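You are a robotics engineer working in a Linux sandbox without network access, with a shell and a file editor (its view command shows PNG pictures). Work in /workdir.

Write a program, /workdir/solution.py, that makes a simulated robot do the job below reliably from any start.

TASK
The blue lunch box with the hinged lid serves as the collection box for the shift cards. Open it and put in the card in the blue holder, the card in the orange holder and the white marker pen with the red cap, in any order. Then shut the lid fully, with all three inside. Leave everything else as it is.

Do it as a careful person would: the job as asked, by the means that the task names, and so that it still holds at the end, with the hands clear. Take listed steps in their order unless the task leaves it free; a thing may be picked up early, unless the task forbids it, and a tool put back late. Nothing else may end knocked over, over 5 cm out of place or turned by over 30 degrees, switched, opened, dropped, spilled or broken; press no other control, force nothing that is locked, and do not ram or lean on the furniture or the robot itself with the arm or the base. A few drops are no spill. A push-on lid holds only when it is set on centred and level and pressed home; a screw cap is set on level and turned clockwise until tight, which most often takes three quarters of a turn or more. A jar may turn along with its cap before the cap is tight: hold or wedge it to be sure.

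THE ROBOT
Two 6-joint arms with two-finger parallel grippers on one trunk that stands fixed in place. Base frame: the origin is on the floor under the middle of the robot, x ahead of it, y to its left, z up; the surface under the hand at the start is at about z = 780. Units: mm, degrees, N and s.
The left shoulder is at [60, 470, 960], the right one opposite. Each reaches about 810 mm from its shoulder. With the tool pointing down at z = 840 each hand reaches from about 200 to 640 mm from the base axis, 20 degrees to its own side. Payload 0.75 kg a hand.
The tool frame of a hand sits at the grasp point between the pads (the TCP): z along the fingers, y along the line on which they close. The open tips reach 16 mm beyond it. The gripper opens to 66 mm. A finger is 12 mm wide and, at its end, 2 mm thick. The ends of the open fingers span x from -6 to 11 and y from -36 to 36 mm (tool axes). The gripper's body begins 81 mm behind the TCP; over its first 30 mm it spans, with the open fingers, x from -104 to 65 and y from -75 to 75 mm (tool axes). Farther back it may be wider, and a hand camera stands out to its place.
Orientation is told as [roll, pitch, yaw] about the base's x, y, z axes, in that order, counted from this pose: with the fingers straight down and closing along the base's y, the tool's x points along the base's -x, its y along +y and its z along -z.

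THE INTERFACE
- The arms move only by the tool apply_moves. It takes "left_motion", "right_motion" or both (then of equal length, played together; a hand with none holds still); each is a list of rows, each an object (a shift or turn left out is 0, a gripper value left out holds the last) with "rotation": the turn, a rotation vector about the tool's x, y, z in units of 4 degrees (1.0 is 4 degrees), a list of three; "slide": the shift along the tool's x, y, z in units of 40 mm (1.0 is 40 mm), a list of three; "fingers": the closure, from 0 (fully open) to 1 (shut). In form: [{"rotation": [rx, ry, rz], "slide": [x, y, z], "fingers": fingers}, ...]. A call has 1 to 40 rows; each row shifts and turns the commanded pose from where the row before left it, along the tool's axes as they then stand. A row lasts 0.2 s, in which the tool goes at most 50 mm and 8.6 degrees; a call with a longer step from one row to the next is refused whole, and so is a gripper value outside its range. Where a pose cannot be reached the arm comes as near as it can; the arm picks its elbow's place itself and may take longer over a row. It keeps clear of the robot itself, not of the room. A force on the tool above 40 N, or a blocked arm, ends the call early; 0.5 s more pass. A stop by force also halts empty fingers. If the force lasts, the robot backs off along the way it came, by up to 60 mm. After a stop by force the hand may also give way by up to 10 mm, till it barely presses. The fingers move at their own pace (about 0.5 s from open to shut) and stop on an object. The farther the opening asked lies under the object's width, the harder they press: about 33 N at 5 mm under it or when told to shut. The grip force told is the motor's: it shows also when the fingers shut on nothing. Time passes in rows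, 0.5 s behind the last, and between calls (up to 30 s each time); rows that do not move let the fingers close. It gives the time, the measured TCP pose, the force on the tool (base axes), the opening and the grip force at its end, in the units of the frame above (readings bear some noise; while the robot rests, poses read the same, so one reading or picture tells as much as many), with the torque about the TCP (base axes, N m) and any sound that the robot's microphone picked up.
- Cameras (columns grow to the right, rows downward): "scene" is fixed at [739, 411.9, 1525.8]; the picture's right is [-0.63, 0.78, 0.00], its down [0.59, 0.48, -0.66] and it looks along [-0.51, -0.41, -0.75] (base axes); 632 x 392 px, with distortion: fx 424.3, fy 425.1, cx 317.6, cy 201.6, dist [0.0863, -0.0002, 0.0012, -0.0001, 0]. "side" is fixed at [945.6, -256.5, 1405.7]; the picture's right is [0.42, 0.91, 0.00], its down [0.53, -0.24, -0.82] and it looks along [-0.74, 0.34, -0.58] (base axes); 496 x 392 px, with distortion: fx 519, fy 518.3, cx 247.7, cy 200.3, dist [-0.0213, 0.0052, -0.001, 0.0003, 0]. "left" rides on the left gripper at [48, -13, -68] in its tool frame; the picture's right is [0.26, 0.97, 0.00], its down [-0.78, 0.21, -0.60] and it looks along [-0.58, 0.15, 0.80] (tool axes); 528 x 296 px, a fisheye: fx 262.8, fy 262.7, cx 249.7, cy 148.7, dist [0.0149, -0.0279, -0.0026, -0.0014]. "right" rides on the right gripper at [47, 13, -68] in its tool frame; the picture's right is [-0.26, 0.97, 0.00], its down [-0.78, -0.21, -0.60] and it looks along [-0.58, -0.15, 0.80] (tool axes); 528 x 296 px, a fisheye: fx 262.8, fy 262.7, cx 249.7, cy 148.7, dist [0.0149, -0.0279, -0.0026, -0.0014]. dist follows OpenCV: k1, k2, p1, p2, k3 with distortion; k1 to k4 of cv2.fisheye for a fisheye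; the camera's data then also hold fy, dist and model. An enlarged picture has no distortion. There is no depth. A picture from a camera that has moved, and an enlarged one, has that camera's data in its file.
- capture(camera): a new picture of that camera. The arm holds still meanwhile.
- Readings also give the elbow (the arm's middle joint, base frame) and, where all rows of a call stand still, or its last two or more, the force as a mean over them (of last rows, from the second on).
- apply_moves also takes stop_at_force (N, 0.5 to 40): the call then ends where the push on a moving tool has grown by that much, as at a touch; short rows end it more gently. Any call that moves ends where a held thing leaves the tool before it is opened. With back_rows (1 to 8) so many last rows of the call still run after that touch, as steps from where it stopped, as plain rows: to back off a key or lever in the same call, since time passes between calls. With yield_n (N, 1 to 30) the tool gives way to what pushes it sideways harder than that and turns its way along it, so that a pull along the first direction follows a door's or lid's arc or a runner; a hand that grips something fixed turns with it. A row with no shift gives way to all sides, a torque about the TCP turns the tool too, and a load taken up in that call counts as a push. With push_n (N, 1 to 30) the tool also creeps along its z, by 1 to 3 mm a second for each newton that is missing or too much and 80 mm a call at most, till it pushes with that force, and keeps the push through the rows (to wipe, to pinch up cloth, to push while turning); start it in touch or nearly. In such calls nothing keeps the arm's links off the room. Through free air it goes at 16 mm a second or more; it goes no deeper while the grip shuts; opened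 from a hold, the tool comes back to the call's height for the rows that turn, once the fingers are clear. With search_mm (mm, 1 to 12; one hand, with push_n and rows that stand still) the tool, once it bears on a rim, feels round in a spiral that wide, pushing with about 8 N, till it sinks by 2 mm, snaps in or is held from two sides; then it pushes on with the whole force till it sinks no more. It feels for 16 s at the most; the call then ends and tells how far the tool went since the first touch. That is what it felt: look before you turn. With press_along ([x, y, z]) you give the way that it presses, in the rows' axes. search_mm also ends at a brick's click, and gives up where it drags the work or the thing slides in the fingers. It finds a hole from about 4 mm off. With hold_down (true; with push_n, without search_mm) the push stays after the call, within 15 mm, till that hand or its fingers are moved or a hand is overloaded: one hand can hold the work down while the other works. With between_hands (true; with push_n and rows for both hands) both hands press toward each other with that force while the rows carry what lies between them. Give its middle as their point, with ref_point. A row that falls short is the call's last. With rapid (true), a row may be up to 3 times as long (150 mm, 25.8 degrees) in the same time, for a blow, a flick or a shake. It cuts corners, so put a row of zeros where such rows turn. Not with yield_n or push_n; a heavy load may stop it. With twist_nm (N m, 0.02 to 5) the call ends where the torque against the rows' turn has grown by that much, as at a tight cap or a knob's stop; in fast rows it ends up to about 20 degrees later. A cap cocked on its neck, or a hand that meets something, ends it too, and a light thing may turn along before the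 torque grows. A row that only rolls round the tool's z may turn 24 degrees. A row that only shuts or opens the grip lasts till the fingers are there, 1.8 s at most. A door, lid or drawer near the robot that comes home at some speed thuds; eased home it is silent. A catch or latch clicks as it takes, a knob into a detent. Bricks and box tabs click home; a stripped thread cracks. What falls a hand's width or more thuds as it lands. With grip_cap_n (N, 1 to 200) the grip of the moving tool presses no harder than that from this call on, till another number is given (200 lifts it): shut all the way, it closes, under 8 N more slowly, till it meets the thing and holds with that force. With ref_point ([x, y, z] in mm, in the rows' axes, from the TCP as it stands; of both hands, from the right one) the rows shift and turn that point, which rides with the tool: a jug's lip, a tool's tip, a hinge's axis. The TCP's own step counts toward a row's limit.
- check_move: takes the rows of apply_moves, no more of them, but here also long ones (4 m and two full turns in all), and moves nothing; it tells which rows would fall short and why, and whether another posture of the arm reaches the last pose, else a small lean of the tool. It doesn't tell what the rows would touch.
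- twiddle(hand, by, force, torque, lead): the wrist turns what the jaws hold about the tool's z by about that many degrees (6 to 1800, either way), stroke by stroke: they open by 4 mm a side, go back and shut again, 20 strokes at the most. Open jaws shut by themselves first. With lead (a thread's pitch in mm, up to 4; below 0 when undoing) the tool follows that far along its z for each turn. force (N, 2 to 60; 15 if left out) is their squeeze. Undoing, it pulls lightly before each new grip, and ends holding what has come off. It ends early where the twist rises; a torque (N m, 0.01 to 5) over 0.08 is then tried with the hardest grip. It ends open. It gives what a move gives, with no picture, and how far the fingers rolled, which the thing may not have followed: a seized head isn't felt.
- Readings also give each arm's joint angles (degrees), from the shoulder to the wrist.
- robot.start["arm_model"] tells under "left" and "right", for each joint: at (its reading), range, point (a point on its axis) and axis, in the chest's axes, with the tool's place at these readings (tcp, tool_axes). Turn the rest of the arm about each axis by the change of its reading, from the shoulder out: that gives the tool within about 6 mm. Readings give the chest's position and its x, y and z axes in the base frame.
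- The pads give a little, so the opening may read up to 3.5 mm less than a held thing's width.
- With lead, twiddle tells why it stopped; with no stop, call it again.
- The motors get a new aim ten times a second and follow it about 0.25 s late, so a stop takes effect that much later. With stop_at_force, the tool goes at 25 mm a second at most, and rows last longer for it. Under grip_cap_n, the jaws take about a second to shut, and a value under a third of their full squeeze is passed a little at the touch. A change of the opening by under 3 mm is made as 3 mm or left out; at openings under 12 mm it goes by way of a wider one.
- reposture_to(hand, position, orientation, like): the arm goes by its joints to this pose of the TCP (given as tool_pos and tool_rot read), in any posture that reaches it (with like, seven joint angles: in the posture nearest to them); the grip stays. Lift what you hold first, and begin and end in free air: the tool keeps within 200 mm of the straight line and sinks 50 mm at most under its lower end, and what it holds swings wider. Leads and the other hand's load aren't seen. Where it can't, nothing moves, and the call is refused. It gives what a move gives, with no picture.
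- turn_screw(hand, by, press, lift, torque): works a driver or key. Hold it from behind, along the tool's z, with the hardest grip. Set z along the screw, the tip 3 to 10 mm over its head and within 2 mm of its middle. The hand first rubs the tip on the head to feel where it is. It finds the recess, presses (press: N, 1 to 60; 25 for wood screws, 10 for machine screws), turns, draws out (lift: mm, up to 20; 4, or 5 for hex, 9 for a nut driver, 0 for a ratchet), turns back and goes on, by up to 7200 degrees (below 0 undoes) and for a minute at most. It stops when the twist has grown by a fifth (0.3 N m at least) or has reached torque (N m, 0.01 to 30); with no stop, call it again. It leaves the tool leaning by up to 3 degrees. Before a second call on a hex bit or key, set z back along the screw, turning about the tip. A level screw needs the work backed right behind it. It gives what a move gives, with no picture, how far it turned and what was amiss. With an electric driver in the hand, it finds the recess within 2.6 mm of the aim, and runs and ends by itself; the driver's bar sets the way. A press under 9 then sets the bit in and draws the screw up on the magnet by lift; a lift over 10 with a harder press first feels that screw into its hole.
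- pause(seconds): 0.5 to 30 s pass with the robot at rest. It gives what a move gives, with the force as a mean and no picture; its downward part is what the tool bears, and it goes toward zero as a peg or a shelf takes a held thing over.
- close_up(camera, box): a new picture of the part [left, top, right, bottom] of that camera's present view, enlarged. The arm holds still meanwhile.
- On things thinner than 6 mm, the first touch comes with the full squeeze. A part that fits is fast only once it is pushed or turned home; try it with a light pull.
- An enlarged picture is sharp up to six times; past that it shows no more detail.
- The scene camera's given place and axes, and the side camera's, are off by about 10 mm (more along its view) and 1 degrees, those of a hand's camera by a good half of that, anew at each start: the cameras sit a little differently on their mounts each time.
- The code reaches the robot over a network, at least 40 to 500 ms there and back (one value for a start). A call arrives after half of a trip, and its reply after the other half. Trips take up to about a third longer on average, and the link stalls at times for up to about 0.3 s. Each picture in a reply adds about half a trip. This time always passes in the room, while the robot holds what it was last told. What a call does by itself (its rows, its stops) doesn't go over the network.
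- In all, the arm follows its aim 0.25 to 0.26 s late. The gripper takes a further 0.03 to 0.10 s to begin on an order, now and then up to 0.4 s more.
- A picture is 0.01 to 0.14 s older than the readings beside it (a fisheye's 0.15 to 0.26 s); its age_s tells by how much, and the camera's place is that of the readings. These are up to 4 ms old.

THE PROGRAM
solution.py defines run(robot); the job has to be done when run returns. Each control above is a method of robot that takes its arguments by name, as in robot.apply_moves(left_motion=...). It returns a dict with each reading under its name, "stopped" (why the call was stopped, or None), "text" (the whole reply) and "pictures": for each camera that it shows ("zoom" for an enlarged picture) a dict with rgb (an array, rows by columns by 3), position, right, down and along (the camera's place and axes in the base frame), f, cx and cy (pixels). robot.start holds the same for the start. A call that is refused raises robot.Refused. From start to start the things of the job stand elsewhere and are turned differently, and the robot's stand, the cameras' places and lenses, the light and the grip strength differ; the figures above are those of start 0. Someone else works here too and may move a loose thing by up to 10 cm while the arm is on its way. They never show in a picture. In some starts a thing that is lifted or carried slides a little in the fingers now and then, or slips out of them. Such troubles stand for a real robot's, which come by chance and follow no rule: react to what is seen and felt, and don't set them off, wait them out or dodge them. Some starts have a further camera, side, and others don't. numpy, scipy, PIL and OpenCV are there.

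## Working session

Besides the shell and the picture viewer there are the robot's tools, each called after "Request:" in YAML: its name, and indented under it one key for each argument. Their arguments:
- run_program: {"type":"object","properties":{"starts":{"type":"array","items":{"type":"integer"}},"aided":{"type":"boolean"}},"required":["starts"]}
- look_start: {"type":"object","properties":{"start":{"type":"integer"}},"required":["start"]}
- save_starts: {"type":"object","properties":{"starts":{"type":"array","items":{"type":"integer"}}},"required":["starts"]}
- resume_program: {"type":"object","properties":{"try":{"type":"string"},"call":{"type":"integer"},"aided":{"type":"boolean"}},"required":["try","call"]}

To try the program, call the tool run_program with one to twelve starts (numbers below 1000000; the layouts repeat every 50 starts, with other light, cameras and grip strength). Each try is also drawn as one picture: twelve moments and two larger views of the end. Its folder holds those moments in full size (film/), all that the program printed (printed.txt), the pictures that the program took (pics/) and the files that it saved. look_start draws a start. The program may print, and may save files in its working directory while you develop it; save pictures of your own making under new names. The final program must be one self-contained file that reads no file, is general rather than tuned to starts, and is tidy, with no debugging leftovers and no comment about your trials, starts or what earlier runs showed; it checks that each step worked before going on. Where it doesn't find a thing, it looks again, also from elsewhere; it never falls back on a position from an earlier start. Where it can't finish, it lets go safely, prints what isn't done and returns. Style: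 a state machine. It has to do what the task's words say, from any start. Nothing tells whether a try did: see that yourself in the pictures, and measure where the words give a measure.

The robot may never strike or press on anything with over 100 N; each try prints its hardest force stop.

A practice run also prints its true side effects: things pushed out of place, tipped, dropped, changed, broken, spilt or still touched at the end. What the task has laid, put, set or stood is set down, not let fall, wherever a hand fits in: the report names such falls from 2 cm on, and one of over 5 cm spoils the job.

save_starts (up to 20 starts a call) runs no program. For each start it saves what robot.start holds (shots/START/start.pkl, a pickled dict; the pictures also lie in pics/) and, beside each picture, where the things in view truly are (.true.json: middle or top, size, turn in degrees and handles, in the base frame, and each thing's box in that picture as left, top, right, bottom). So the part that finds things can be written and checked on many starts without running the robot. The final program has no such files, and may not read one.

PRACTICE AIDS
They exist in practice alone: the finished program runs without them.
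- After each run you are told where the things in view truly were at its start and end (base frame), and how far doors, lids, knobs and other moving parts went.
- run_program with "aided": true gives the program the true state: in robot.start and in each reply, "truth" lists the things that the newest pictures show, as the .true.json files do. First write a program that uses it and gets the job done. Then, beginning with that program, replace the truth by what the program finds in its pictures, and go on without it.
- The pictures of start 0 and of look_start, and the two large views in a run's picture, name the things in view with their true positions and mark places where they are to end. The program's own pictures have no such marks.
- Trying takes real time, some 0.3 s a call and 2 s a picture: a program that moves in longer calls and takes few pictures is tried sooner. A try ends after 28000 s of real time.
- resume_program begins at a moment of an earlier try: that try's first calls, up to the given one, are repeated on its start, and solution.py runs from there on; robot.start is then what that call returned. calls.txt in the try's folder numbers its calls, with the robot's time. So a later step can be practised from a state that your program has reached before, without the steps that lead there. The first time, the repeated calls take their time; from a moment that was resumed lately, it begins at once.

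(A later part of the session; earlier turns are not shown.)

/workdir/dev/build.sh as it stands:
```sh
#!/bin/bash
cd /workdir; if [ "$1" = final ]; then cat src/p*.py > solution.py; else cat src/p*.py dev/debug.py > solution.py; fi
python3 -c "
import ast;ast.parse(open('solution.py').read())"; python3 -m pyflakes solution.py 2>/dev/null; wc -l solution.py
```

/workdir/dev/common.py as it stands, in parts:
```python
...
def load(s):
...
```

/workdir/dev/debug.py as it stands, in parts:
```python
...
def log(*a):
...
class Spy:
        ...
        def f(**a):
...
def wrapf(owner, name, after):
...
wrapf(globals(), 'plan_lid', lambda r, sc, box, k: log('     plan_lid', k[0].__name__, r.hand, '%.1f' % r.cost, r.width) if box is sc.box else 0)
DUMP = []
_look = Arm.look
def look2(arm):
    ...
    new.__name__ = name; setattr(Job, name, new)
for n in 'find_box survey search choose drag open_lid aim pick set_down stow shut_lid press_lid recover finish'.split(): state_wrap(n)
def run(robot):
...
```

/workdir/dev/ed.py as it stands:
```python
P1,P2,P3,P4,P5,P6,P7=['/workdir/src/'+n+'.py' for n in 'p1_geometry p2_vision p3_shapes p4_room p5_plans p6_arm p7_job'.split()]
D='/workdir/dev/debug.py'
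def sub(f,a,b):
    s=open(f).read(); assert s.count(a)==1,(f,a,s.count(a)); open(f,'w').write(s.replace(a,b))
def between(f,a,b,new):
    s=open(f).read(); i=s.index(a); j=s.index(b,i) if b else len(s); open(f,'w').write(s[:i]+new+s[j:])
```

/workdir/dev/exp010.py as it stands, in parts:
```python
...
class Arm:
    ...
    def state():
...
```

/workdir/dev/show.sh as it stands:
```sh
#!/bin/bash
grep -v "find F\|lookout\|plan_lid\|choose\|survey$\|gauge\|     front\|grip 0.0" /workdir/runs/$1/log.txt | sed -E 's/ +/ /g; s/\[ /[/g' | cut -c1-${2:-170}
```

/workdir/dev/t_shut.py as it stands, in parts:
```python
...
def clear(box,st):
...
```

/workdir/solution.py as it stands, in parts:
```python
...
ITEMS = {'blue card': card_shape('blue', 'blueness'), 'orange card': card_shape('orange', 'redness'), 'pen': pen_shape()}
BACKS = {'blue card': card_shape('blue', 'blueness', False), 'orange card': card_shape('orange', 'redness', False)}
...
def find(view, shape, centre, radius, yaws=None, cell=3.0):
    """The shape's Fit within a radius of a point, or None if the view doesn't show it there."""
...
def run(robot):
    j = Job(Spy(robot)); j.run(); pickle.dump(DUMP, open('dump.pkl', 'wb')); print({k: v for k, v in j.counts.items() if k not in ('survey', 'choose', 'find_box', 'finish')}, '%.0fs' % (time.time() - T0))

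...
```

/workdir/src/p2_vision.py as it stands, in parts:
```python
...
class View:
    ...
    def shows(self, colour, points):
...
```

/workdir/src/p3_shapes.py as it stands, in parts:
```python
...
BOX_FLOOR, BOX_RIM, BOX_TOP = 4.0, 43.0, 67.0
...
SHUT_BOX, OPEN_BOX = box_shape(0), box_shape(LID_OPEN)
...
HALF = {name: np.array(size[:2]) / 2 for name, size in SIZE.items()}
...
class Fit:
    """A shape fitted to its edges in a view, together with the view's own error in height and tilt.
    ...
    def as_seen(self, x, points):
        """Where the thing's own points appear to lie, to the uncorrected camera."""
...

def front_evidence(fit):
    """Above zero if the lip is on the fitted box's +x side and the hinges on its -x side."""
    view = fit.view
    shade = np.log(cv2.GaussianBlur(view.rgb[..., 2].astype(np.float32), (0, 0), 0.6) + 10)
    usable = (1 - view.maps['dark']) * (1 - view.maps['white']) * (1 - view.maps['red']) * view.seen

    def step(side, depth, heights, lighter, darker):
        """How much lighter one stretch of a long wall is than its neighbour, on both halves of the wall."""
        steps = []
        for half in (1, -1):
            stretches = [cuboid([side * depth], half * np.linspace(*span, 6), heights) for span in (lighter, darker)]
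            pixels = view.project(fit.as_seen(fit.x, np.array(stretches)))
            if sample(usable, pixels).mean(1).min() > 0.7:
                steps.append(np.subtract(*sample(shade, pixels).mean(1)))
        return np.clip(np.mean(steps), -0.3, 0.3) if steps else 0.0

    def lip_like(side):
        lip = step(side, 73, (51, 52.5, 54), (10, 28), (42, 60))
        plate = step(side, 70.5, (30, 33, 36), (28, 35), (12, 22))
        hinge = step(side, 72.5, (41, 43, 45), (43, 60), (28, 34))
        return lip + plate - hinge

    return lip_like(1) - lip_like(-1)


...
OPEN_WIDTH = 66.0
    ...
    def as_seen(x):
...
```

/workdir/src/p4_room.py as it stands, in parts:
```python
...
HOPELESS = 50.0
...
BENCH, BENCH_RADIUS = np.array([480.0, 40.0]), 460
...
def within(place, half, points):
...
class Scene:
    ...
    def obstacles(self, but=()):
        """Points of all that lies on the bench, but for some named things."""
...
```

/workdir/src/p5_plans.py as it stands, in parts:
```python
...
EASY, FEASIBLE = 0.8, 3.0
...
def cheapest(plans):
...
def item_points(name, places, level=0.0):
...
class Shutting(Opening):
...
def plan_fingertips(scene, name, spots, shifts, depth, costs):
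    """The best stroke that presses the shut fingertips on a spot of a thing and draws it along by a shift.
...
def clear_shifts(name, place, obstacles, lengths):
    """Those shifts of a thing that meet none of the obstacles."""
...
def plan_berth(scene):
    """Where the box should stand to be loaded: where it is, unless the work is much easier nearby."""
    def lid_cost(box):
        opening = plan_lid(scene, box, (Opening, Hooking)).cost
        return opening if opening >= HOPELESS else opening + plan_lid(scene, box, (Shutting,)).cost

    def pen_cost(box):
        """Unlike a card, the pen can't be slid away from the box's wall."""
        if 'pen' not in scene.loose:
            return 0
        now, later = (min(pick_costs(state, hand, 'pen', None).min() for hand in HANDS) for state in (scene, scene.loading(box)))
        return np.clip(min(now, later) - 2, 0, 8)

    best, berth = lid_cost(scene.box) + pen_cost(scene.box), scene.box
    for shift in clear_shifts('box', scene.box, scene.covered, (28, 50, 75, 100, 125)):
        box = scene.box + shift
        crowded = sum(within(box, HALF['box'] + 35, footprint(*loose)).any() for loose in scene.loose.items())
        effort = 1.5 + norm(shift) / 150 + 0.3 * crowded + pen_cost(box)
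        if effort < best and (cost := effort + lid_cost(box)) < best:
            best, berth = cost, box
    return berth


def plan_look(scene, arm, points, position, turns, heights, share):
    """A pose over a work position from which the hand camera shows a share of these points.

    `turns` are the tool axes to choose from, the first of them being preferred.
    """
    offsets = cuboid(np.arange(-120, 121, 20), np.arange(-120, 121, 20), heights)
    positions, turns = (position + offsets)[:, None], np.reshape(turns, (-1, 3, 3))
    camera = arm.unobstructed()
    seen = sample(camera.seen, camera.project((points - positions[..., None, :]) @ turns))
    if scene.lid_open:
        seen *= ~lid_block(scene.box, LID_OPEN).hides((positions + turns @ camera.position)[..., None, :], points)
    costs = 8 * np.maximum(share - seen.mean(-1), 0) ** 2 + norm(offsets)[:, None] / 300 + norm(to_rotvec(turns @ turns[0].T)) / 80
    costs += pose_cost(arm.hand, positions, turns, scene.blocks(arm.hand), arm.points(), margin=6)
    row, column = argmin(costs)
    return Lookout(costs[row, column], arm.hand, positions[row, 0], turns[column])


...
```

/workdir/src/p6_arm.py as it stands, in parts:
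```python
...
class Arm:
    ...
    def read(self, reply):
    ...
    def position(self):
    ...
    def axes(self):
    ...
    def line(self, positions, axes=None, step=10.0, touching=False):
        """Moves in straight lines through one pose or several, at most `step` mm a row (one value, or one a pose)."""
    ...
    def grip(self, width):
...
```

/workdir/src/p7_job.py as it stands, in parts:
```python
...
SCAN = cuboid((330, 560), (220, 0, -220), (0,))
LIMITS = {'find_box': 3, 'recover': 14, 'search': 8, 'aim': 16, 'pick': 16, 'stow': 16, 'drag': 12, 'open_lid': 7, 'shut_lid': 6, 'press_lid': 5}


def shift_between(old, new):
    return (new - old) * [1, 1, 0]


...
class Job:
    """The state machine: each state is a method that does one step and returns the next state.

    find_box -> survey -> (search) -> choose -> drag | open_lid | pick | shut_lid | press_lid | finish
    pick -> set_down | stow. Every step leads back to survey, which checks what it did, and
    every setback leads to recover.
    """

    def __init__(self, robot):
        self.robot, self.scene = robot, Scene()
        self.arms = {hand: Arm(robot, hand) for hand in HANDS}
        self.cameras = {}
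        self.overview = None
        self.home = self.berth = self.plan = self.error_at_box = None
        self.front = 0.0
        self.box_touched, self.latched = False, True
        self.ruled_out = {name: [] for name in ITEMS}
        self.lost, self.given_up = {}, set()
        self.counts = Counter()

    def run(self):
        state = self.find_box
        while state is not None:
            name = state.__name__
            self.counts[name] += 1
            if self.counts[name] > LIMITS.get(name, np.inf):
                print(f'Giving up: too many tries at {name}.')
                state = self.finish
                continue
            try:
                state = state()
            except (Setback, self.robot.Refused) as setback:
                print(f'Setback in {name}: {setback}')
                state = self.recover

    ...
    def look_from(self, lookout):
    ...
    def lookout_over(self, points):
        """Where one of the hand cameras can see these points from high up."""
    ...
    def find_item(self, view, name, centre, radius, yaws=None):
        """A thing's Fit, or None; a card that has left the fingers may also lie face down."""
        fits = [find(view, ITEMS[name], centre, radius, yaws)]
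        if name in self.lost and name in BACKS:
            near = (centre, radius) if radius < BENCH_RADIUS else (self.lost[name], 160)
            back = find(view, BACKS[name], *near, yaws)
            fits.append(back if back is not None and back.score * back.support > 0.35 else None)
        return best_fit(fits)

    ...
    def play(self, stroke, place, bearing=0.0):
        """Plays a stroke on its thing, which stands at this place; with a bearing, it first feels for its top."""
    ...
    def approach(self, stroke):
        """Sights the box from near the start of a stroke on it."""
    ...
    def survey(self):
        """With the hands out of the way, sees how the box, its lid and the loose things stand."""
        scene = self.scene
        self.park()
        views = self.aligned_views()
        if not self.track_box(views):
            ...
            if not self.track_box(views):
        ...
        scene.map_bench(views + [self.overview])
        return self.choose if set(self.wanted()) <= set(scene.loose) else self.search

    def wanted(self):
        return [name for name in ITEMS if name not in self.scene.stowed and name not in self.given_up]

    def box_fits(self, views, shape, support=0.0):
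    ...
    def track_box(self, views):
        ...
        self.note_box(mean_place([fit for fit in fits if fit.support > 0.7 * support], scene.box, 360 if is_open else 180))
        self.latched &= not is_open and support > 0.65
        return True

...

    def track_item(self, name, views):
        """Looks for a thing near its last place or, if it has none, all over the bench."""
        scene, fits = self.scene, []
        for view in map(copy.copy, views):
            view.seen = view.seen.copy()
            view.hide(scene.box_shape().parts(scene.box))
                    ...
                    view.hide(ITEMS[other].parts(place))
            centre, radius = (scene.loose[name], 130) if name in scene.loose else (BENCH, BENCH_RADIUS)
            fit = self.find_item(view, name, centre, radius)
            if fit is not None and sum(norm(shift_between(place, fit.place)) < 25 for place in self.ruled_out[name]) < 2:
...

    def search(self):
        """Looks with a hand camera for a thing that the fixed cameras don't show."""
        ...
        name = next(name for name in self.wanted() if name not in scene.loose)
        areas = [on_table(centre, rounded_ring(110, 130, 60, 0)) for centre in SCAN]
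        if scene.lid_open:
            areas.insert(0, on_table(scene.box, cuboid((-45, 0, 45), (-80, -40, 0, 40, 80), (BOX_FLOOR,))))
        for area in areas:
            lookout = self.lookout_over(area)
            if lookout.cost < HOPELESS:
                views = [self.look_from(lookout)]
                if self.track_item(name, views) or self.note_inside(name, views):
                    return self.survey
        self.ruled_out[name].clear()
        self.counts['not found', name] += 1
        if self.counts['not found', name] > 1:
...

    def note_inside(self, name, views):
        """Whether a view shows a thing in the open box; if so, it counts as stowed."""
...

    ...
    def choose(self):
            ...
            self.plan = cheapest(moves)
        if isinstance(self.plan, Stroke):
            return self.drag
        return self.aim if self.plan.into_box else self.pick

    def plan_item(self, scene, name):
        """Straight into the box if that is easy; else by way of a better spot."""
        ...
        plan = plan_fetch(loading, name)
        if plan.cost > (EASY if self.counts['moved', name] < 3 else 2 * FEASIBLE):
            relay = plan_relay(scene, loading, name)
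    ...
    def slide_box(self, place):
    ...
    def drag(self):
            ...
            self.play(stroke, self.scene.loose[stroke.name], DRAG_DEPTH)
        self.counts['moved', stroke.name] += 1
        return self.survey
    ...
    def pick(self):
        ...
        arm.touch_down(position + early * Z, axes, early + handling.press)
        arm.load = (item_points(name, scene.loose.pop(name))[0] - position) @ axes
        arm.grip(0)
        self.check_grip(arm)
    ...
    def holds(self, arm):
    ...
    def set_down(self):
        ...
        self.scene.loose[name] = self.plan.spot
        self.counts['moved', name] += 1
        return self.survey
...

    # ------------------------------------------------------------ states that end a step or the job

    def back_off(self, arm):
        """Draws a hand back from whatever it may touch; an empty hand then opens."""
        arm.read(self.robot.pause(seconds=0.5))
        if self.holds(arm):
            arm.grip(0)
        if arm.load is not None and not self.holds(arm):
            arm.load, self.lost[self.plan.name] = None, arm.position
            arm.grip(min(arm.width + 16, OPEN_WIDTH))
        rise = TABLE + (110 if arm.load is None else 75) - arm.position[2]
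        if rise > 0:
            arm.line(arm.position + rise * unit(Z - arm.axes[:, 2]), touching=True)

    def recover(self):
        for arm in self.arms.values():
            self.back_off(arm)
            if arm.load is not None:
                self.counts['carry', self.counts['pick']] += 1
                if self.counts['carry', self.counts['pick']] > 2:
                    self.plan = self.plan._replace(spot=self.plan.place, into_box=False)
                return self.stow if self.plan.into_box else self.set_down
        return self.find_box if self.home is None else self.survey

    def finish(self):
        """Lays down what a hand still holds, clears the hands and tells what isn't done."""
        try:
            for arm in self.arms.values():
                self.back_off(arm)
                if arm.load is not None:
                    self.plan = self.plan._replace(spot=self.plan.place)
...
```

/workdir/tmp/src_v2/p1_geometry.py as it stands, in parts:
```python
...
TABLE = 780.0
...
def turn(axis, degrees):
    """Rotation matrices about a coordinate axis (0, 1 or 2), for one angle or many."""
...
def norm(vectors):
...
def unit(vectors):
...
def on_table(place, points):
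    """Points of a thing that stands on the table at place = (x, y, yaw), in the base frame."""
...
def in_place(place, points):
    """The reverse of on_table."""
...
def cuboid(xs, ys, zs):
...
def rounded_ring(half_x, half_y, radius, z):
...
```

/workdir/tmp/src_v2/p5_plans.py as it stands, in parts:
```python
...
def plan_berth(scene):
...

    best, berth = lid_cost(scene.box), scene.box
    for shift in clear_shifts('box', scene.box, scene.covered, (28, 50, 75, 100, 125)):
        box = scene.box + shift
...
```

```bash
cd /workdir && dev/show.sh 027_start85 160 | grep -v "line\|sight\|touched" | head -120; ls runs/027_start85
```

```text
[0 1s] find_box
 find H shut 60 (sc 0.56 sup 0.98, ([391.1, -7.9, -3.5]), err, ([-6.9, 1.4, 177.1]), x, ([-3.6, -0.2, -4.6]))
 = shut -0.0 box [390. -4.9 178.8] [-8. 4.4 -0.6] home [390. -4.9 -1.2] front 0.61 {} []
 = shut -0.0 box [390. -4.9 178.8] [-8. 4.4 -0.6] home [390. -4.9 -1.2] front 0.61 {'b': [446.0, 170.0, 67.0], 'o': [377.0, -179.0, 47.0], 'p': [245.0, 1.0, 300
[16 48s] open_lid
 GATE moved False
 played box reached [-1.4 -0.4 1. ] lid 105.0 box [406. -10. -180.]
 = open 105.0 box [402.8 -5.2 179.5] [-3.2 4.8 -0.5] home [390. -4.9 -1.2] front 0.77 {'b': [446.0, 174.0, 67.0], 'o': [377.0, -179.0, 47.0], 'p': [246.0, -2.0,
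[33 100s] aim
[37 112s] pick blue card left 0.2 [10. -22. 0.] True
 find H blue card 35 (sc 0.74 sup 0.99, ([448.8, 168.3, 67.3]), err, ([-1.2, 0.3, -0.7]), x, ([-0.6, 0.5, -1.3]))
 find H blue card 35 (sc 0.76 sup 0.99, ([448.7, 167.8, 67.2]), err, ([-1.3, -0.2, -0.8]), x, ([-0.9, 0.1, -1.3]))
 grip 0 52.9
 EXC Setback('the blue card is not in the fingers')
[49 134s] recover
 = open 105.0 box [402. -5.3 179.3] [-4. 4.7 -0.7] home [390. -4.9 -1.2] front 0.77 {'o': [377.0, -179.0, 47.0], 'p': [245.0, -2.0, 302.0], 'b': [452.0, 181.0, 
[58 155s] aim
[62 168s] pick blue card left 0.2 [10. -22. 0.] True
 find H blue card 35 (sc 0.75 sup 0.99, ([453.8, 174.3, 67.2]), err, ([-2.2, -0.7, -0.8]), x, ([-0.9, 1. , -1.8]))
 find H blue card back 35 (sc 0.32 sup 1.00, ([454.8, 175.3, 67.2]), err, ([-1.2, 0.3, -0.8]), x, ([-0.3, 0.4, -1.4]))
 find H blue card 35 (sc 0.74 sup 0.99, ([454.5, 174.6, 67.2]), err, ([-1.5, -0.4, -0.8]), x, ([-0.5, 0. , -0.8]))
 find H blue card back 35 (sc 0.32 sup 1.00, ([454.7, 175.4, 67.4]), err, ([-1.3, 0.4, -0.6]), x, ([0.4, -0.2, 0.6]))
 grip 0 52.9
[76 193s] stow blue card left 0.2 [10. -22. 0.] True
 transport 1.7 of 1.4 len 130 spin -68
 GATE moved False true-believed [0.6 -0.5 -0.9] underside 53.0 pick lift 0.0 box lift 1.1 box off [-0.7 0.7 -0.7]
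 INJECTED blue card -8
 truth [array([6., -154., 3.]), array([21., 172., 3.]), array([158., -2., 9.])]
 EXC Setback('injected')
[87 215s] recover
 = open 105.0 box [402.4 -5.1 179.8] [-3.6 4.9 -0.2] home [390. -4.9 -1.2] front 0.77 {'o': [377.0, -179.0, 47.0], 'p': [245.0, -2.0, 302.0], 'b': [396.0, 151.0
[96 234s] aim
 GATE moved False
[102 252s] pick blue card left 1.3 [20. 0. 0.] True
 find H blue card 35 None
 find H blue card back 35 (sc 0.90 sup 0.99, ([399.9, 144.5, 8.2]), err, ([-0.1, 0.5, -0.8]), x, ([0.1, -0.1, -0.6]))
 find H blue card 35 None
 find H blue card back 35 (sc 0.85 sup 1.00, ([399.8, 144.9, 8.2]), err, ([-0.2, 0.9, -0.8]), x, ([-0.1, -0. , 0. ]))
 grip 0 52.8
[117 284s] stow blue card left 2.4 [0. 22. 0.] True
 transport 2.2 of 1.5 len 260 spin -188
 GATE moved False true-believed [0.9 -0.6 -2.5] underside 52.0 pick lift 0.5 box lift 1.1 box off [-3.6 6.9 -0.2]
 inside 0.17 [339.4 -62.1 75. ] [-55.6 -79.1 74. ]
 inside 0.71 [393.4 15.9 0. ] [-1.6 -1.1 -1. ]
 = open 105.0 box [402.2 -7. 179.5] [-3.8 5. -0.5] home [390. -4.9 -1.2] front 0.77 {'o': [377.0, -179.0, 47.0], 'p': [246.0, -2.0, 301.0]} ['blue card']
[133 332s] aim
[137 342s] pick orange card right 0.2 [-10. 0. 0.] True
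 find H orange card 35 (sc 0.77 sup 0.99, ([384.1, -178.7, 44.9]), err, ([-0.9, 3.3, -2.1]), x, ([1.5, 0.5, -2.1]))
 find H orange card 35 (sc 0.81 sup 0.99, ([385.5, -179.8, 44.8]), err, ([0.5, 2.2, -2.2]), x, ([0.1, -0.1, 0.8]))
 grip 0 52.8
[150 363s] stow orange card right 0.2 [-10. 0. 0.] True
 transport 1.5 of 1.4 len 11 spin 45
 GATE moved False true-believed [-0.6 -4. 0.2] underside 53.0 pick lift -3.0 box lift -2.9 box off [-1.7 2.5 -0.5]
 INJECTED orange card 6
 truth [array([11., -29., 7.]), array([8., 65., 27.]), array([158., -4., 9.])]
 EXC Setback('injected')
[159 381s] recover
 inside 0.17 [381.1 -77.8 67.5] [-16.9 -0.8 -22.5]
 inside 0.21 [363.1 -74.8 90. ] [-34.9 2.2 0. ]
 inside 0.70 [384.1 -80.8 75. ] [-13.9 -3.8 -15. ]
 = open 105.0 box [402.1 -8.8 180.6] [-3.9 3.2 0.6] home [390. -4.9 -1.2] front 0.77 {'p': [245.0, -2.0, 302.0]} ['blue card', 'orange card']
[168 397s] aim
[171 404s] pick pen right 0.1 [-15. 0. 0.] True
 find H pen 35 (sc 0.71 sup 0.69, ([253.1, 0.3, 302.7]), err, ([5.1, 8.3, -0.3]), x, ([-1.1, -0.1, -2. ]))
 find H pen 35 (sc 0.64 sup 0.68, ([252.3, -3.4, 302.7]), err, ([4.3, 4.6, -0.3]), x, ([-0.7, -0.3, -2.6]))
 grip 0 15.4
[185 423s] stow pen right 0.1 [-15. 0. 0.] True
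 transport 1.0 of 0.9 len 57 spin -32
 GATE moved False true-believed [-1.2 -0.9 -2.3] underside 52.0 pick lift -5.9 box lift -3.4 box off [-0.4 2.4 0.6]
 INJECTED pen -3
 truth [array([11., -29., 7.]), array([8., 65., 27.]), array([77., -4., 9.])]
 EXC Setback('injected')
[194 439s] recover
 = open 105.0 box [402. -8.7 180.5] [-4. 3.3 0.5] home [390. -4.9 -1.2] front 0.77 {'p': [800.0, -164.0, 181.0]} ['blue card', 'orange card']
[202 457s] shut_lid
 GATE moved False
 call 214 ['heard: click'] lid -0.0
 played box reached [1.1 -1.2 4. ] lid -0.0 box [404. -12.7 -179.4]
 = shut -0.0 box [396.1 -9. 180.1] [-7.9 3.7 -0.5] home [390. -4.9 -1.2] front 0.77 {'p': [800.0, -164.0, 181.0]} ['blue card', 'orange card']
[217 512s] pick pen None 50.0 None None
 EXC KeyError(None)
calls.txt
film
film.png
log.txt
pics
printed.txt
solution.py
```

```bash
cd /workdir && for r in 027_start64 027_start72; do echo == $r; dev/show.sh $r 150 | grep -v "line\|sight\|touched\|inside\|find H\|transport\|GATE" | cut -c1-170 | head -70; done
```

```text
== 027_start64
[0 0s] find_box
 = shut -0.0 box [473. 7.8 182.5] [-4. -8.7 -0.4] home [473. 7.8 2.5] front 0.73 {} []
 = shut -0.0 box [473.1 7.8 182.5] [-3.9 -8.7 -0.3] home [473. 7.8 2.5] front 0.73 {'b': [649.0, 144.0, 116.0], 'o': [457.0, -182.0, 75.0], 'p': [318.
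[16 53s] open_lid
 played box reached [1.5 -1.4 1.6] lid 105.0 box [489. 13. -176.]
 = open 105.0 box [488.2 6.6 183.5] [-0.8 -6.5 -0.5] home [473. 7.8 2.5] front 0.94 {'b': [649.0, 144.0, 116.0], 'o': [457.0, -182.0, 75.0], 'p': [318
[34 111s] aim
[38 122s] pick blue card left 1.5 [-30. -22. 0.] True
 grip 0 52.8
[51 146s] stow blue card left 1.4 [-30. -22. 0.] True
 INJECTED blue card -8
 truth [array([7.7, -133.8, 3. ]), array([42. , 184.5, 3. ]), array([177.9, 121.9, 9. ])]
 EXC Setback('injected')
[62 171s] recover
 = open 105.0 box [488.1 6.7 183.6] [-0.9 -6.3 -0.4] home [473. 7.8 2.5] front 0.94 {'o': [457.0, -182.0, 75.0], 'p': [318.0, -126.0, 352.0], 'b': [47
[70 191s] drag blue card left 0.3 
 played blue card reached [3. -4.2 7.3] lid 105.0 box [489. 13. -176.]
 = open 105.0 box [488.1 6.6 183.5] [-0.9 -6.5 -0.5] home [473. 7.8 2.5] front 0.94 {'o': [457.0, -182.0, 75.0], 'p': [318.0, -126.0, 352.0], 'b': [51
[88 237s] aim
[92 249s] pick blue card left 1.1 [-20. 0. 0.] True
 grip 0 52.8
[104 272s] stow blue card left 1.6 [-20. 0. 0.] True
 = open 105.0 box [488.5 5.8 183.5] [-0.5 -7.3 -0.5] home [473. 7.8 2.5] front 0.94 {'o': [457.0, -182.0, 75.0], 'p': [318.0, -126.0, 352.0]} ['blue c
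[120 313s] aim
[124 326s] pick orange card right 0.4 [20. 0. 0.] True
 grip 0 52.8
[138 349s] stow orange card right 0.8 [20. 0. 0.] True
 INJECTED orange card 6
 truth [array([1.3, -24.1, 7. ]), array([9.9, 98.6, 46. ]), array([177.9, 121.9, 9. ])]
 EXC Setback('injected')
[148 374s] recover
 = open 105.0 box [488.5 6.3 183.4] [-0.5 -6.7 -0.6] home [473. 7.8 2.5] front 0.94 {'p': [318.0, -126.0, 352.0]} ['blue card']
[157 393s] search
 = open 105.0 box [488.5 6.3 183.4] [-0.5 -6.7 -0.6] home [473. 7.8 2.5] front 0.94 {'p': [318.0, -126.0, 352.0], 'o': [514.0, -138.0, 25.0]} ['blue c
[165 417s] aim
[168 426s] pick orange card right 1.6 [-30. -22. 0.] True
 EXC Setback('the orange card is not where it was')
[171 433s] recover
 = open 105.0 box [488.5 6.3 183.5] [-0.5 -6.7 -0.5] home [473. 7.8 2.5] front 0.94 {'p': [318.0, -126.0, 352.0]} ['blue card']
[177 447s] search
 = open 105.0 box [488.4 5.7 183.5] [-0.6 -7.3 -0.5] home [473. 7.8 2.5] front 0.94 {'p': [318.0, -126.0, 352.0], 'o': [528.0, -135.0, 18.0]} ['blue c
[185 472s] aim
[188 482s] pick orange card right 3.0 [-30. -22. 0.] True
 EXC Setback('the orange card is not where it was')
[191 490s] recover
 = open 105.0 box [488.6 6.2 183.5] [-0.4 -6.8 -0.5] home [473. 7.8 2.5] front 0.94 {'p': [318.0, -126.0, 352.0]} ['blue card']
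[197 504s] search
 = open 105.0 box [488.5 6.3 183.5] [-0.5 -6.8 -0.5] home [473. 7.8 2.5] front 0.94 {'p': [318.0, -126.0, 352.0], 'o': [566.0, -152.0, 13.0]} ['blue c
[215 558s] aim
[219 570s] pick pen right 0.4 [-30. 0. 0.] True
 grip 0 15.7
[232 591s] stow pen right 0.4 [-30. 0. 0.] True
 INJECTED pen -3
 truth [array([1.3, -24.1, 7. ]), array([9.9, 98.6, 46. ]), array([127.6, 4.1, 10. ])]
 EXC Setback('injected')
[241 612s] recover
 = open 105.0 box [488.5 6.3 183.4] [-0.5 -6.7 -0.6] home [473. 7.8 2.5] front 0.94 {'o': [566.0, -152.0, 13.0], 'p': [362.0, -7.0, 282.0]} ['blue car
[250 633s] aim
[254 647s] pick pen left 0.3 [-30. 0. 0.] True
 grip 0 15.7
[269 674s] stow pen left 0.3 [-30. 0. 0.] True
 = open 105.0 box [488.5 6.3 183.6] [-0.5 -6.7 -0.5] home [473. 7.8 2.5] front 0.94 {'o': [566.0, -152.0, 13.0]} ['blue card', 'pen']
[286 715s] aim
[290 726s] pick orange card right 3.7 [-20. 0. 0.] True
 EXC Setback('the orange card is not where it was')
[293 732s] recover
 = open 105.0 box [488.4 5.9 183.5] [-0.6 -7.2 -0.5] home [473. 7.8 2.5] front 0.94 {} ['blue card', 'pen']
[300 747s] search
 = open 105.0 box [488.6 6.4 183.4] [-0.4 -6.6 -0.6] home [473. 7.8 2.5] front 0.94 {'o': [602.0, -189.0, 106.0]} ['blue card', 'pen']
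[318 803s] shut_lid
== 027_start72
[0 0s] find_box
 = shut -0.0 box [484.5 56.7 180.2] [-5.5 5.7 0.2] home [484.5 56.7 0.2] front 0.71 {} []
 = shut -0.0 box [484.5 56.6 180.2] [-5.5 5.6 0.2] home [484.5 56.7 0.2] front 0.71 {'b': [468.0, 223.0, 163.0], 'o': [341.0, -94.0, 43.0], 'p': [318.
[16 52s] pick orange card right 0.2 [0. 0. 0.] False
 grip 0 52.8
[28 80s] set_down orange card right 0.2 [0. 0. 0.] False
 = shut -0.0 box [484.5 56.6 180.3] [-5.5 5.6 0.3] home [484.5 56.7 0.2] front 0.71 {'b': [468.0, 223.0, 163.0], 'p': [318.0, 39.0, 108.0], 'o': [320.
[35 103s] open_lid
 played box reached [1.5 -1.6 0.9] lid 105.0 box [499. 49.3 -179.4]
 = open 105.0 box [497.9 53.6 181.2] [-1.1 4.3 0.6] home [484.5 56.7 0.2] front 0.90 {'b': [469.0, 223.0, 163.0], 'p': [318.0, 39.0, 107.0], 'o': [320
[51 150s] aim
[54 161s] pick blue card left 0.1 [-20. 0. 0.] True
 grip 0 52.8
[67 182s] stow blue card left 0.1 [-20. 0. 0.] True
 INJECTED blue card -8
 truth [array([6.8, -121.8, 24. ]), array([175.3, 131.5, 3. ]), array([178.1, 13.5, 9. ])]
 EXC Setback('injected')
[77 202s] recover
 = open 105.0 box [498. 56.1 180.5] [-1. 6.8 -0. ] home [484.5 56.7 0.2] front 0.90 {'p': [318.0, 39.0, 108.0], 'o': [320.0, -80.0, 148.0]} []
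[86 219s] search
 = open 105.0 box [498. 56.2 180.5] [-1. 6.9 -0.1] home [484.5 56.7 0.2] front 0.90 {'p': [318.0, 39.0, 108.0], 'o': [320.0, -80.0, 148.0]} []
[120 324s] search
 = open 105.0 box [498.1 56.2 180.5] [-0.9 6.9 -0.1] home [484.5 56.7 0.2] front 0.90 {'p': [318.0, 39.0, 108.0], 'o': [320.0, -80.0, 148.0]} []
[154 414s] aim
[157 424s] pick orange card left 0.1 [-20. 0. 0.] True
 grip 0 52.8
[171 446s] stow orange card left 0.1 [-20. 0. 0.] True
 INJECTED orange card 6
 truth [array([6.8, -121.8, 24. ]), array([29., 0., 27.]), array([178.1, 13.5, 9. ])]
 EXC Setback('injected')
[182 468s] recover
 = open 105.0 box [497.9 56.2 180.5] [-1.1 6.9 -0.1] home [484.5 56.7 0.2] front 0.90 {'p': [318.0, 40.0, 107.0]} ['orange card']
[191 485s] aim
[194 496s] pick pen left 0.1 [-15. 0. 0.] True
 grip 0 15.4
[208 521s] stow pen left 0.1 [-15. 0. 0.] True
 INJECTED pen -3
 truth [array([6.8, -121.8, 24. ]), array([16. , 0.1, 7. ]), array([83.7, -28.5, 9. ])]
 EXC Setback('injected')
[218 541s] recover
 = open 105.0 box [498. 56.1 180.5] [-1. 6.8 -0. ] home [484.5 56.7 0.2] front 0.90 {'p': [407.0, 80.0, 94.0]} ['orange card']
[227 562s] aim
[231 576s] pick pen left 1.2 [0. 0. 30.] True
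 grip 0 15.6
[245 602s] stow pen left 5.1 [0. 0. 30.] True
 = open 105.0 box [498.1 56.2 180.5] [-0.9 6.9 -0. ] home [484.5 56.7 0.2] front 0.90 {} ['orange card', 'pen']
[261 639s] shut_lid
 call 274 ['heard: click'] lid -0.0
 played box reached [-1. -0.1 0.9] lid -0.0 box [499. 49.3 -179.4]
 = shut -0.0 box [493.7 55.4 180.9] [-5.3 6.1 0.3] home [484.5 56.7 0.2] front 0.90 {} ['orange card', 'pen']
[277 685s] finish
```

```bash
cd /workdir && cp -r src tmp/src_before_room && cat > tmp/e1.py <<'EOF'
import sys; sys.path.insert(0,'/workdir/dev')
from ed import *
# ---- vision: something across the rim
sub(P3, '''def front_evidence(fit):''', '''def rim_cover(fit):
    """Where something lies across the rim of the fitted box: a point 20 mm inside it, in the box's frame, or None."""
    rings = np.array([rounded_ring(69 - inset, 105 - inset, 25 - inset, BOX_RIM) for inset in (20, *range(-2, 15, 2))])
    lines = np.linspace(rings, np.roll(rings, -1, axis=1), 40, axis=2).reshape(len(rings), -1, 3)
    points = fit.as_seen(fit.x, lines[1:])
    covered = (fit.view.shows('not blue', points) - fit.view.shows('dark', points)).min(0) > 0.6
    return lines[0, covered].mean(0) if covered.sum() > 1 else None


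def front_evidence(fit):''')
# ---- plans
between(P5, '''    def pen_cost(box):''', '''    for shift in clear_shifts('box', scene.box, scene.covered, (28, 50''', '''    best, berth = lid_cost(scene.box), scene.box
''')
sub(P5, "0.3 * crowded + pen_cost(box)", "0.3 * crowded")
sub(P5, '''def plan_look(scene''', '''def plan_retreat(scene, point):
    """A place nearby for the box, with more room between its wall and a point."""
    boxes = scene.box + np.vstack([np.zeros(3), clear_shifts('box', scene.box, scene.obstacles(['box']), (22, 35, 50))])
    gaps = np.array([(np.abs(in_place(box, point)[:2]) - HALF['box']).max() for box in boxes])
    return boxes[np.argmax(gaps - 0.4 * norm(boxes - scene.box))]


def plan_look(scene''')
# ---- job
between(P7, "LIMITS = ", "\n\ndef shift_between", '''LIMITS = {'find_box': 3, 'search': 10, 'aim': 16, 'pick': 16, 'stow': 16, 'drag': 12,
          'open_lid': 7, 'shut_lid': 6, 'press_lid': 5, 'make_room': 8, 'recover': 14}
''')
between(P7, '''    """The state machine: each''', '''    def __init__(self, robot):
        self.robot, self.scene''', '''    """The state machine: each state is a method that does one step and returns the next state.

    find_box -> survey -> choose -> drag | open_lid | aim | pick | shut_lid | press_lid | finish
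    aim -> pick -> stow, or pick -> set_down
    Every step leads back to survey, which checks what it did; a thing that it misses leads to search.
    Every setback leads to recover. clear_rim and make_room free a thing that has fallen at the box.
    """

''')
sub(P7, "self.home = self.berth = self.plan = self.error_at_box = None\n        self.front = 0.0", "self.home = self.berth = self.plan = self.error_at_box = self.wedged = None\n        self.front, self.carry_tries = 0.0, 0")
sub(P7, '''            except (Setback, self.robot.Refused) as setback:
                print(f'Setback in''', '''            except self.setbacks as setback:
                print(f'Setback in''')
sub(P7, '''        except (Setback, self.robot.Refused) as setback:
            print(f'The hands''', '''        except self.setbacks as setback:
            print(f'The hands''')
sub(P7, '''        self.counts = Counter()
''', '''        self.counts = Counter()
        self.setbacks = Setback, robot.Refused, ValueError, cv2.error
''')
sub(P7, '''        return self.choose if set(self.wanted()) <= set(scene.loose) else self.search
''', '''        if self.wedged is not None:
            return self.make_room
        return self.choose if set(self.wanted()) <= set(scene.loose) else self.search
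''')
sub(P7, "self.latched &= not is_open and support > 0.65", "self.latched &= not is_open")
sub(P7, '''        """Looks for a thing near its last place or, if it has none, all over the bench."""
        scene, fits = self.scene, []
''', '''        """Looks for a thing near its last place or where it fell or, failing that, all over the bench."""
        scene, fits = self.scene, []
        if name in scene.loose:
            centre, radius = scene.loose[name], 130
        elif name in self.lost and not self.counts['not found', name]:
            centre, radius = self.lost[name], 180
        else:
            centre, radius = BENCH, BENCH_RADIUS
''')
sub(P7, '''            centre, radius = (scene.loose[name], 130) if name in scene.loose else (BENCH, BENCH_RADIUS)
''', '')
between(P7, '''        areas = [on_table(centre, rounded_ring(110''', '''    def note_inside''', '''        just_fell = name in self.lost and not self.counts['not found', name]
        areas = [on_table(centre, rounded_ring(110, 130, 60, 0)) for centre in ([self.lost[name] * [1, 1, 0]] if just_fell else SCAN)]
        if scene.lid_open:
            areas.insert(0, on_table(scene.box, cuboid((-45, 0, 45), (-80, -40, 0, 40, 80), (BOX_FLOOR,))))
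        for area in areas:
            lookout = self.lookout_over(area)
            if lookout.cost < HOPELESS:
                views = [self.look_from(lookout)]
                if self.track_item(name, views) or self.note_inside(name, views):
                    return self.survey
        self.ruled_out[name].clear()
        self.counts['not found', name] += 1
        if name in self.lost and self.at_box(self.lost[name]) and self.counts['not found', name] < 3:
            self.wedged = self.lost[name]
        elif self.counts['not found', name] > 1 + (name in self.lost):
            self.given_up.add(name)
        return self.survey

    def at_box(self, point):
        return within(self.scene.box, HALF['box'] + 60, point)

''')
between(P7, '''        if scene.lid_open:
            self.plan = next(''', '''        if isinstance(self.plan, Stroke):
            return self.drag''', '''        if scene.lid_open:
            self.plan = next((plan for plan in plans if plan.cost < FEASIBLE), cheapest(plans))
            if self.plan.cost > FEASIBLE and (state := self.work_round(self.plan)):
                return state
        else:
            moves = [plan for plan in plans if plan.cost < HOPELESS and (isinstance(plan, Stroke) or not plan.into_box)]
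            if not moves:
                return self.slide_box(self.berth) if norm(shift_between(scene.box, self.berth)) > 18 else self.open_lid
            self.plan = cheapest(moves)
''')
sub(P7, '''    def plan_item(self, scene, name):''', '''    def work_round(self, plan):
        """The next state, if there is a better course than a plan that is tight with the lid open."""
        scene, name = self.scene, plan.name
        shut = copy.copy(scene)
        shut.lid_open = False
        if plan.cost > 2 * FEASIBLE and self.at_box(scene.loose[name]) and self.counts['make_room'] < 5:
            self.wedged = scene.loose[name]
            return self.make_room
        if self.counts['shut_lid'] < 2 and self.plan_item(shut, name).cost < plan.cost - 2:
            return self.shut_lid
        if plan.cost >= HOPELESS:
            print(f'What looks like the {name} is out of reach.')
            self.ruled_out[name] += 2 * [scene.loose.pop(name)]
            return self.search
        return None

    def plan_item(self, scene, name):''')
sub(P7, '''        arm.load = (item_points(name, scene.loose.pop(name))[0] - position) @ axes
''', '''        arm.load, self.carry_tries = (item_points(name, scene.loose.pop(name))[0] - position) @ axes, 0
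''')
sub(P7, '''    # ------------------------------------------------------------ states that end a step or the job
''', '''    def clear_rim(self):
        """Looks whether what fell lies across the rim and, if so, tips it into the box."""
        scene = self.scene
        view = self.look_from(self.lookout_over(on_table(scene.box, rounded_ring(76, 112, 30, BOX_RIM))))
        spot = rim_cover(Fit(view, OPEN_BOX, scene.box, slack=26, doubt=(12, 12, 5)))
        if spot is None or self.counts['clear_rim'] > 6:
            return self.survey
        inward = -unit(spot * [1, 1, 0]) @ turn(2, -scene.box[2])
        stroke = plan_fingertips(scene, 'box', spot[None], 20 * inward, 19, 0)
        self.play(stroke, self.approach(stroke).place)
        return self.clear_rim

    def make_room(self):
        """Shuts the box and slides it away from a thing that lies or leans against its wall."""
        if self.scene.lid_open:
            return self.shut_lid
        point, self.wedged = self.wedged, None
        return self.slide_box(plan_retreat(self.scene, point))

    # ------------------------------------------------------------ states that end a step or the job
''')
between(P7, '''    def back_off(self, arm):''', '''    def finish(self):''', '''    def back_off(self, arm):
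        """Draws a hand back from whatever it may touch; tells whether it has lost its load."""
        arm.read(self.robot.pause(seconds=0.5))
        if self.holds(arm):
            arm.grip(0)
        fell = arm.load is not None and not self.holds(arm)
        if fell:
            self.lost[self.plan.name] = arm.position + arm.axes @ arm.load.mean(0)
            self.counts['not found', self.plan.name], arm.load = 0, None
            arm.grip(min(arm.width + 16, OPEN_WIDTH))
        rise = TABLE + (110 if arm.load is None else 75) - arm.position[2]
        if rise > 0:
            arm.line(arm.position + rise * unit(Z - arm.axes[:, 2]), touching=True)
        return fell

    def recover(self):
        """Frees the hands and goes on with what one still holds; after the third try, that is put back."""
        for arm in self.arms.values():
            if self.back_off(arm) and self.scene.lid_open and self.at_box(self.lost[self.plan.name]):
                return self.clear_rim
            if arm.load is not None:
                self.carry_tries += 1
                if self.carry_tries > 2:
                    self.plan = self.plan._replace(spot=self.plan.place, into_box=False)
                return self.stow if self.plan.into_box else self.set_down
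        return self.find_box if self.home is None else self.survey

''')
sub(D, "press_lid recover finish'", "press_lid clear_rim make_room recover finish'")
sub(D, "DUMP = []\n", "wrapf(globals(), 'rim_cover', lambda r, f: log('     rim cover', r, 'sup %.2f' % f.support))\nwrapf(globals(), 'plan_retreat', lambda r, sc, p: log('     retreat', r - sc.box, 'point', in_place(sc.box, p)))\nDUMP = []\n")
EOF
python3 tmp/e1.py && dev/build.sh && grep -n "self.lost" src/p7_job.py
```

```text
2043 solution.py
48:        self.lost, self.given_up = {}, set()
111:        if name in self.lost and name in BACKS:
112:            near = (centre, radius) if radius < BENCH_RADIUS else (self.lost[name], 160)
291:        elif name in self.lost and not self.counts['not found', name]:
292:            centre, radius = self.lost[name], 180
312:        just_fell = name in self.lost and not self.counts['not found', name]
313:        areas = [on_table(centre, rounded_ring(110, 130, 60, 0)) for centre in ([self.lost[name] * [1, 1, 0]] if just_fell else SCAN)]
324:        if name in self.lost and self.at_box(self.lost[name]) and self.counts['not found', name] < 3:
325:            self.wedged = self.lost[name]
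326:        elif self.counts['not found', name] > 1 + (name in self.lost):
336:        if name in self.lost and name in BACKS:
573:            self.lost[self.plan.name] = arm.position + arm.axes @ arm.load.mean(0)
584:            if self.back_off(arm) and self.scene.lid_open and self.at_box(self.lost[self.plan.name]):
```

```bash
cd /workdir && cat > tmp/e2.py <<'EOF'
import sys; sys.path.insert(0,'/workdir/dev')
from ed import *
sub(P7, "'search': 10", "'search': 12")
between(P7, '''        if name in self.lost and name in BACKS:
            near =''', '''            fits.append(back if''', '''        if name in self.lost and name in BACKS and radius < BENCH_RADIUS:
            back = find(view, BACKS[name], centre, radius, yaws)
''')
between(P7, '''    def track_item(self, name, views):''', '''        for view in map(copy.copy, views):
            view.seen''', '''    def whereabouts(self, name):
        """The circle in which to look for a thing: round its last place, round where it fell, or the whole bench."""
        if name in self.scene.loose:
            return self.scene.loose[name], 130
        if name in self.lost and self.misses[name] < 2:
            return self.lost[name], 180
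        return BENCH, BENCH_RADIUS

    def track_item(self, name, views):
        """Notes where these views show a loose thing; tells whether they do."""
        scene, fits = self.scene, []
''')
sub(P7, "fit = self.find_item(view, name, centre, radius)", "fit = self.find_item(view, name, *self.whereabouts(name))")
between(P7, "        just_fell = ", "        if scene.lid_open:\n            areas", '''        centre, radius = self.whereabouts(name)
        centres = SCAN if radius == BENCH_RADIUS else [centre * [1, 1, 0]]
        areas = [on_table(centre, rounded_ring(110, 130, 60, 0)) for centre in centres]
''')
between(P7, "        self.counts['not found', name] += 1", "        return self.survey\n\n    def at_box", '''        self.misses[name] += 1
        if self.misses[name] == 1 and name in self.lost and self.at_box(self.lost[name]):
            self.wedged = self.lost[name]
''')
sub(P7, "self.counts['not found', self.plan.name], arm.load = 0, None", "self.misses[self.plan.name], arm.load = 0, None")
sub(P7, '''        self.lost, self.given_up = {}, set()
        self.counts = Counter()
''', '''        self.lost = {}
        self.counts, self.misses, self.relays = Counter(), Counter(), Counter()
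''')
sub(P7, '''        return [name for name in ITEMS if name not in self.scene.stowed and name not in self.given_up]
''', '''        """The things that are still to go in, but for those that every search has missed."""
        return [name for name in ITEMS if name not in self.scene.stowed and self.misses[name] < (4 if name in self.lost else 2)]
''')
sub(P7, "self.counts['moved', name] < 3", "self.relays[name] < 3")
sub(P7, "self.counts['moved', stroke.name] += 1", "self.relays[stroke.name] += 1")
sub(P7, "self.counts['moved', name] += 1", "self.relays[name] += 1")
between(P7, "        if plan.cost > 2 * FEASIBLE and self.at_box", "        if plan.cost >= HOPELESS:\n            print(f'What", '''        if self.counts['shut_lid'] < 2 and self.plan_item(shut, name).cost < min(plan.cost - 2, 2 * FEASIBLE):
            return self.shut_lid
        if plan.cost > 2 * FEASIBLE and self.at_box(scene.loose[name]) and self.counts['make_room'] < 5:
            self.wedged = scene.loose[name]
            return self.make_room
''')
sub(D, "print({k: v for k, v in j.counts.items() if k not in ('survey', 'choose', 'find_box', 'finish')}", "print({k: v for k, v in j.counts.items() if k not in ('survey', 'choose', 'find_box', 'finish')}, dict(j.misses)")
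EOF
python3 tmp/e2.py && dev/build.sh && cat dev/inject.py >> solution.py; echo "MODE = [-8, 6, -3]" >> solution.py; grep -n "given_up\|not found" src/p7_job.py
```

```text
2044 solution.py
```

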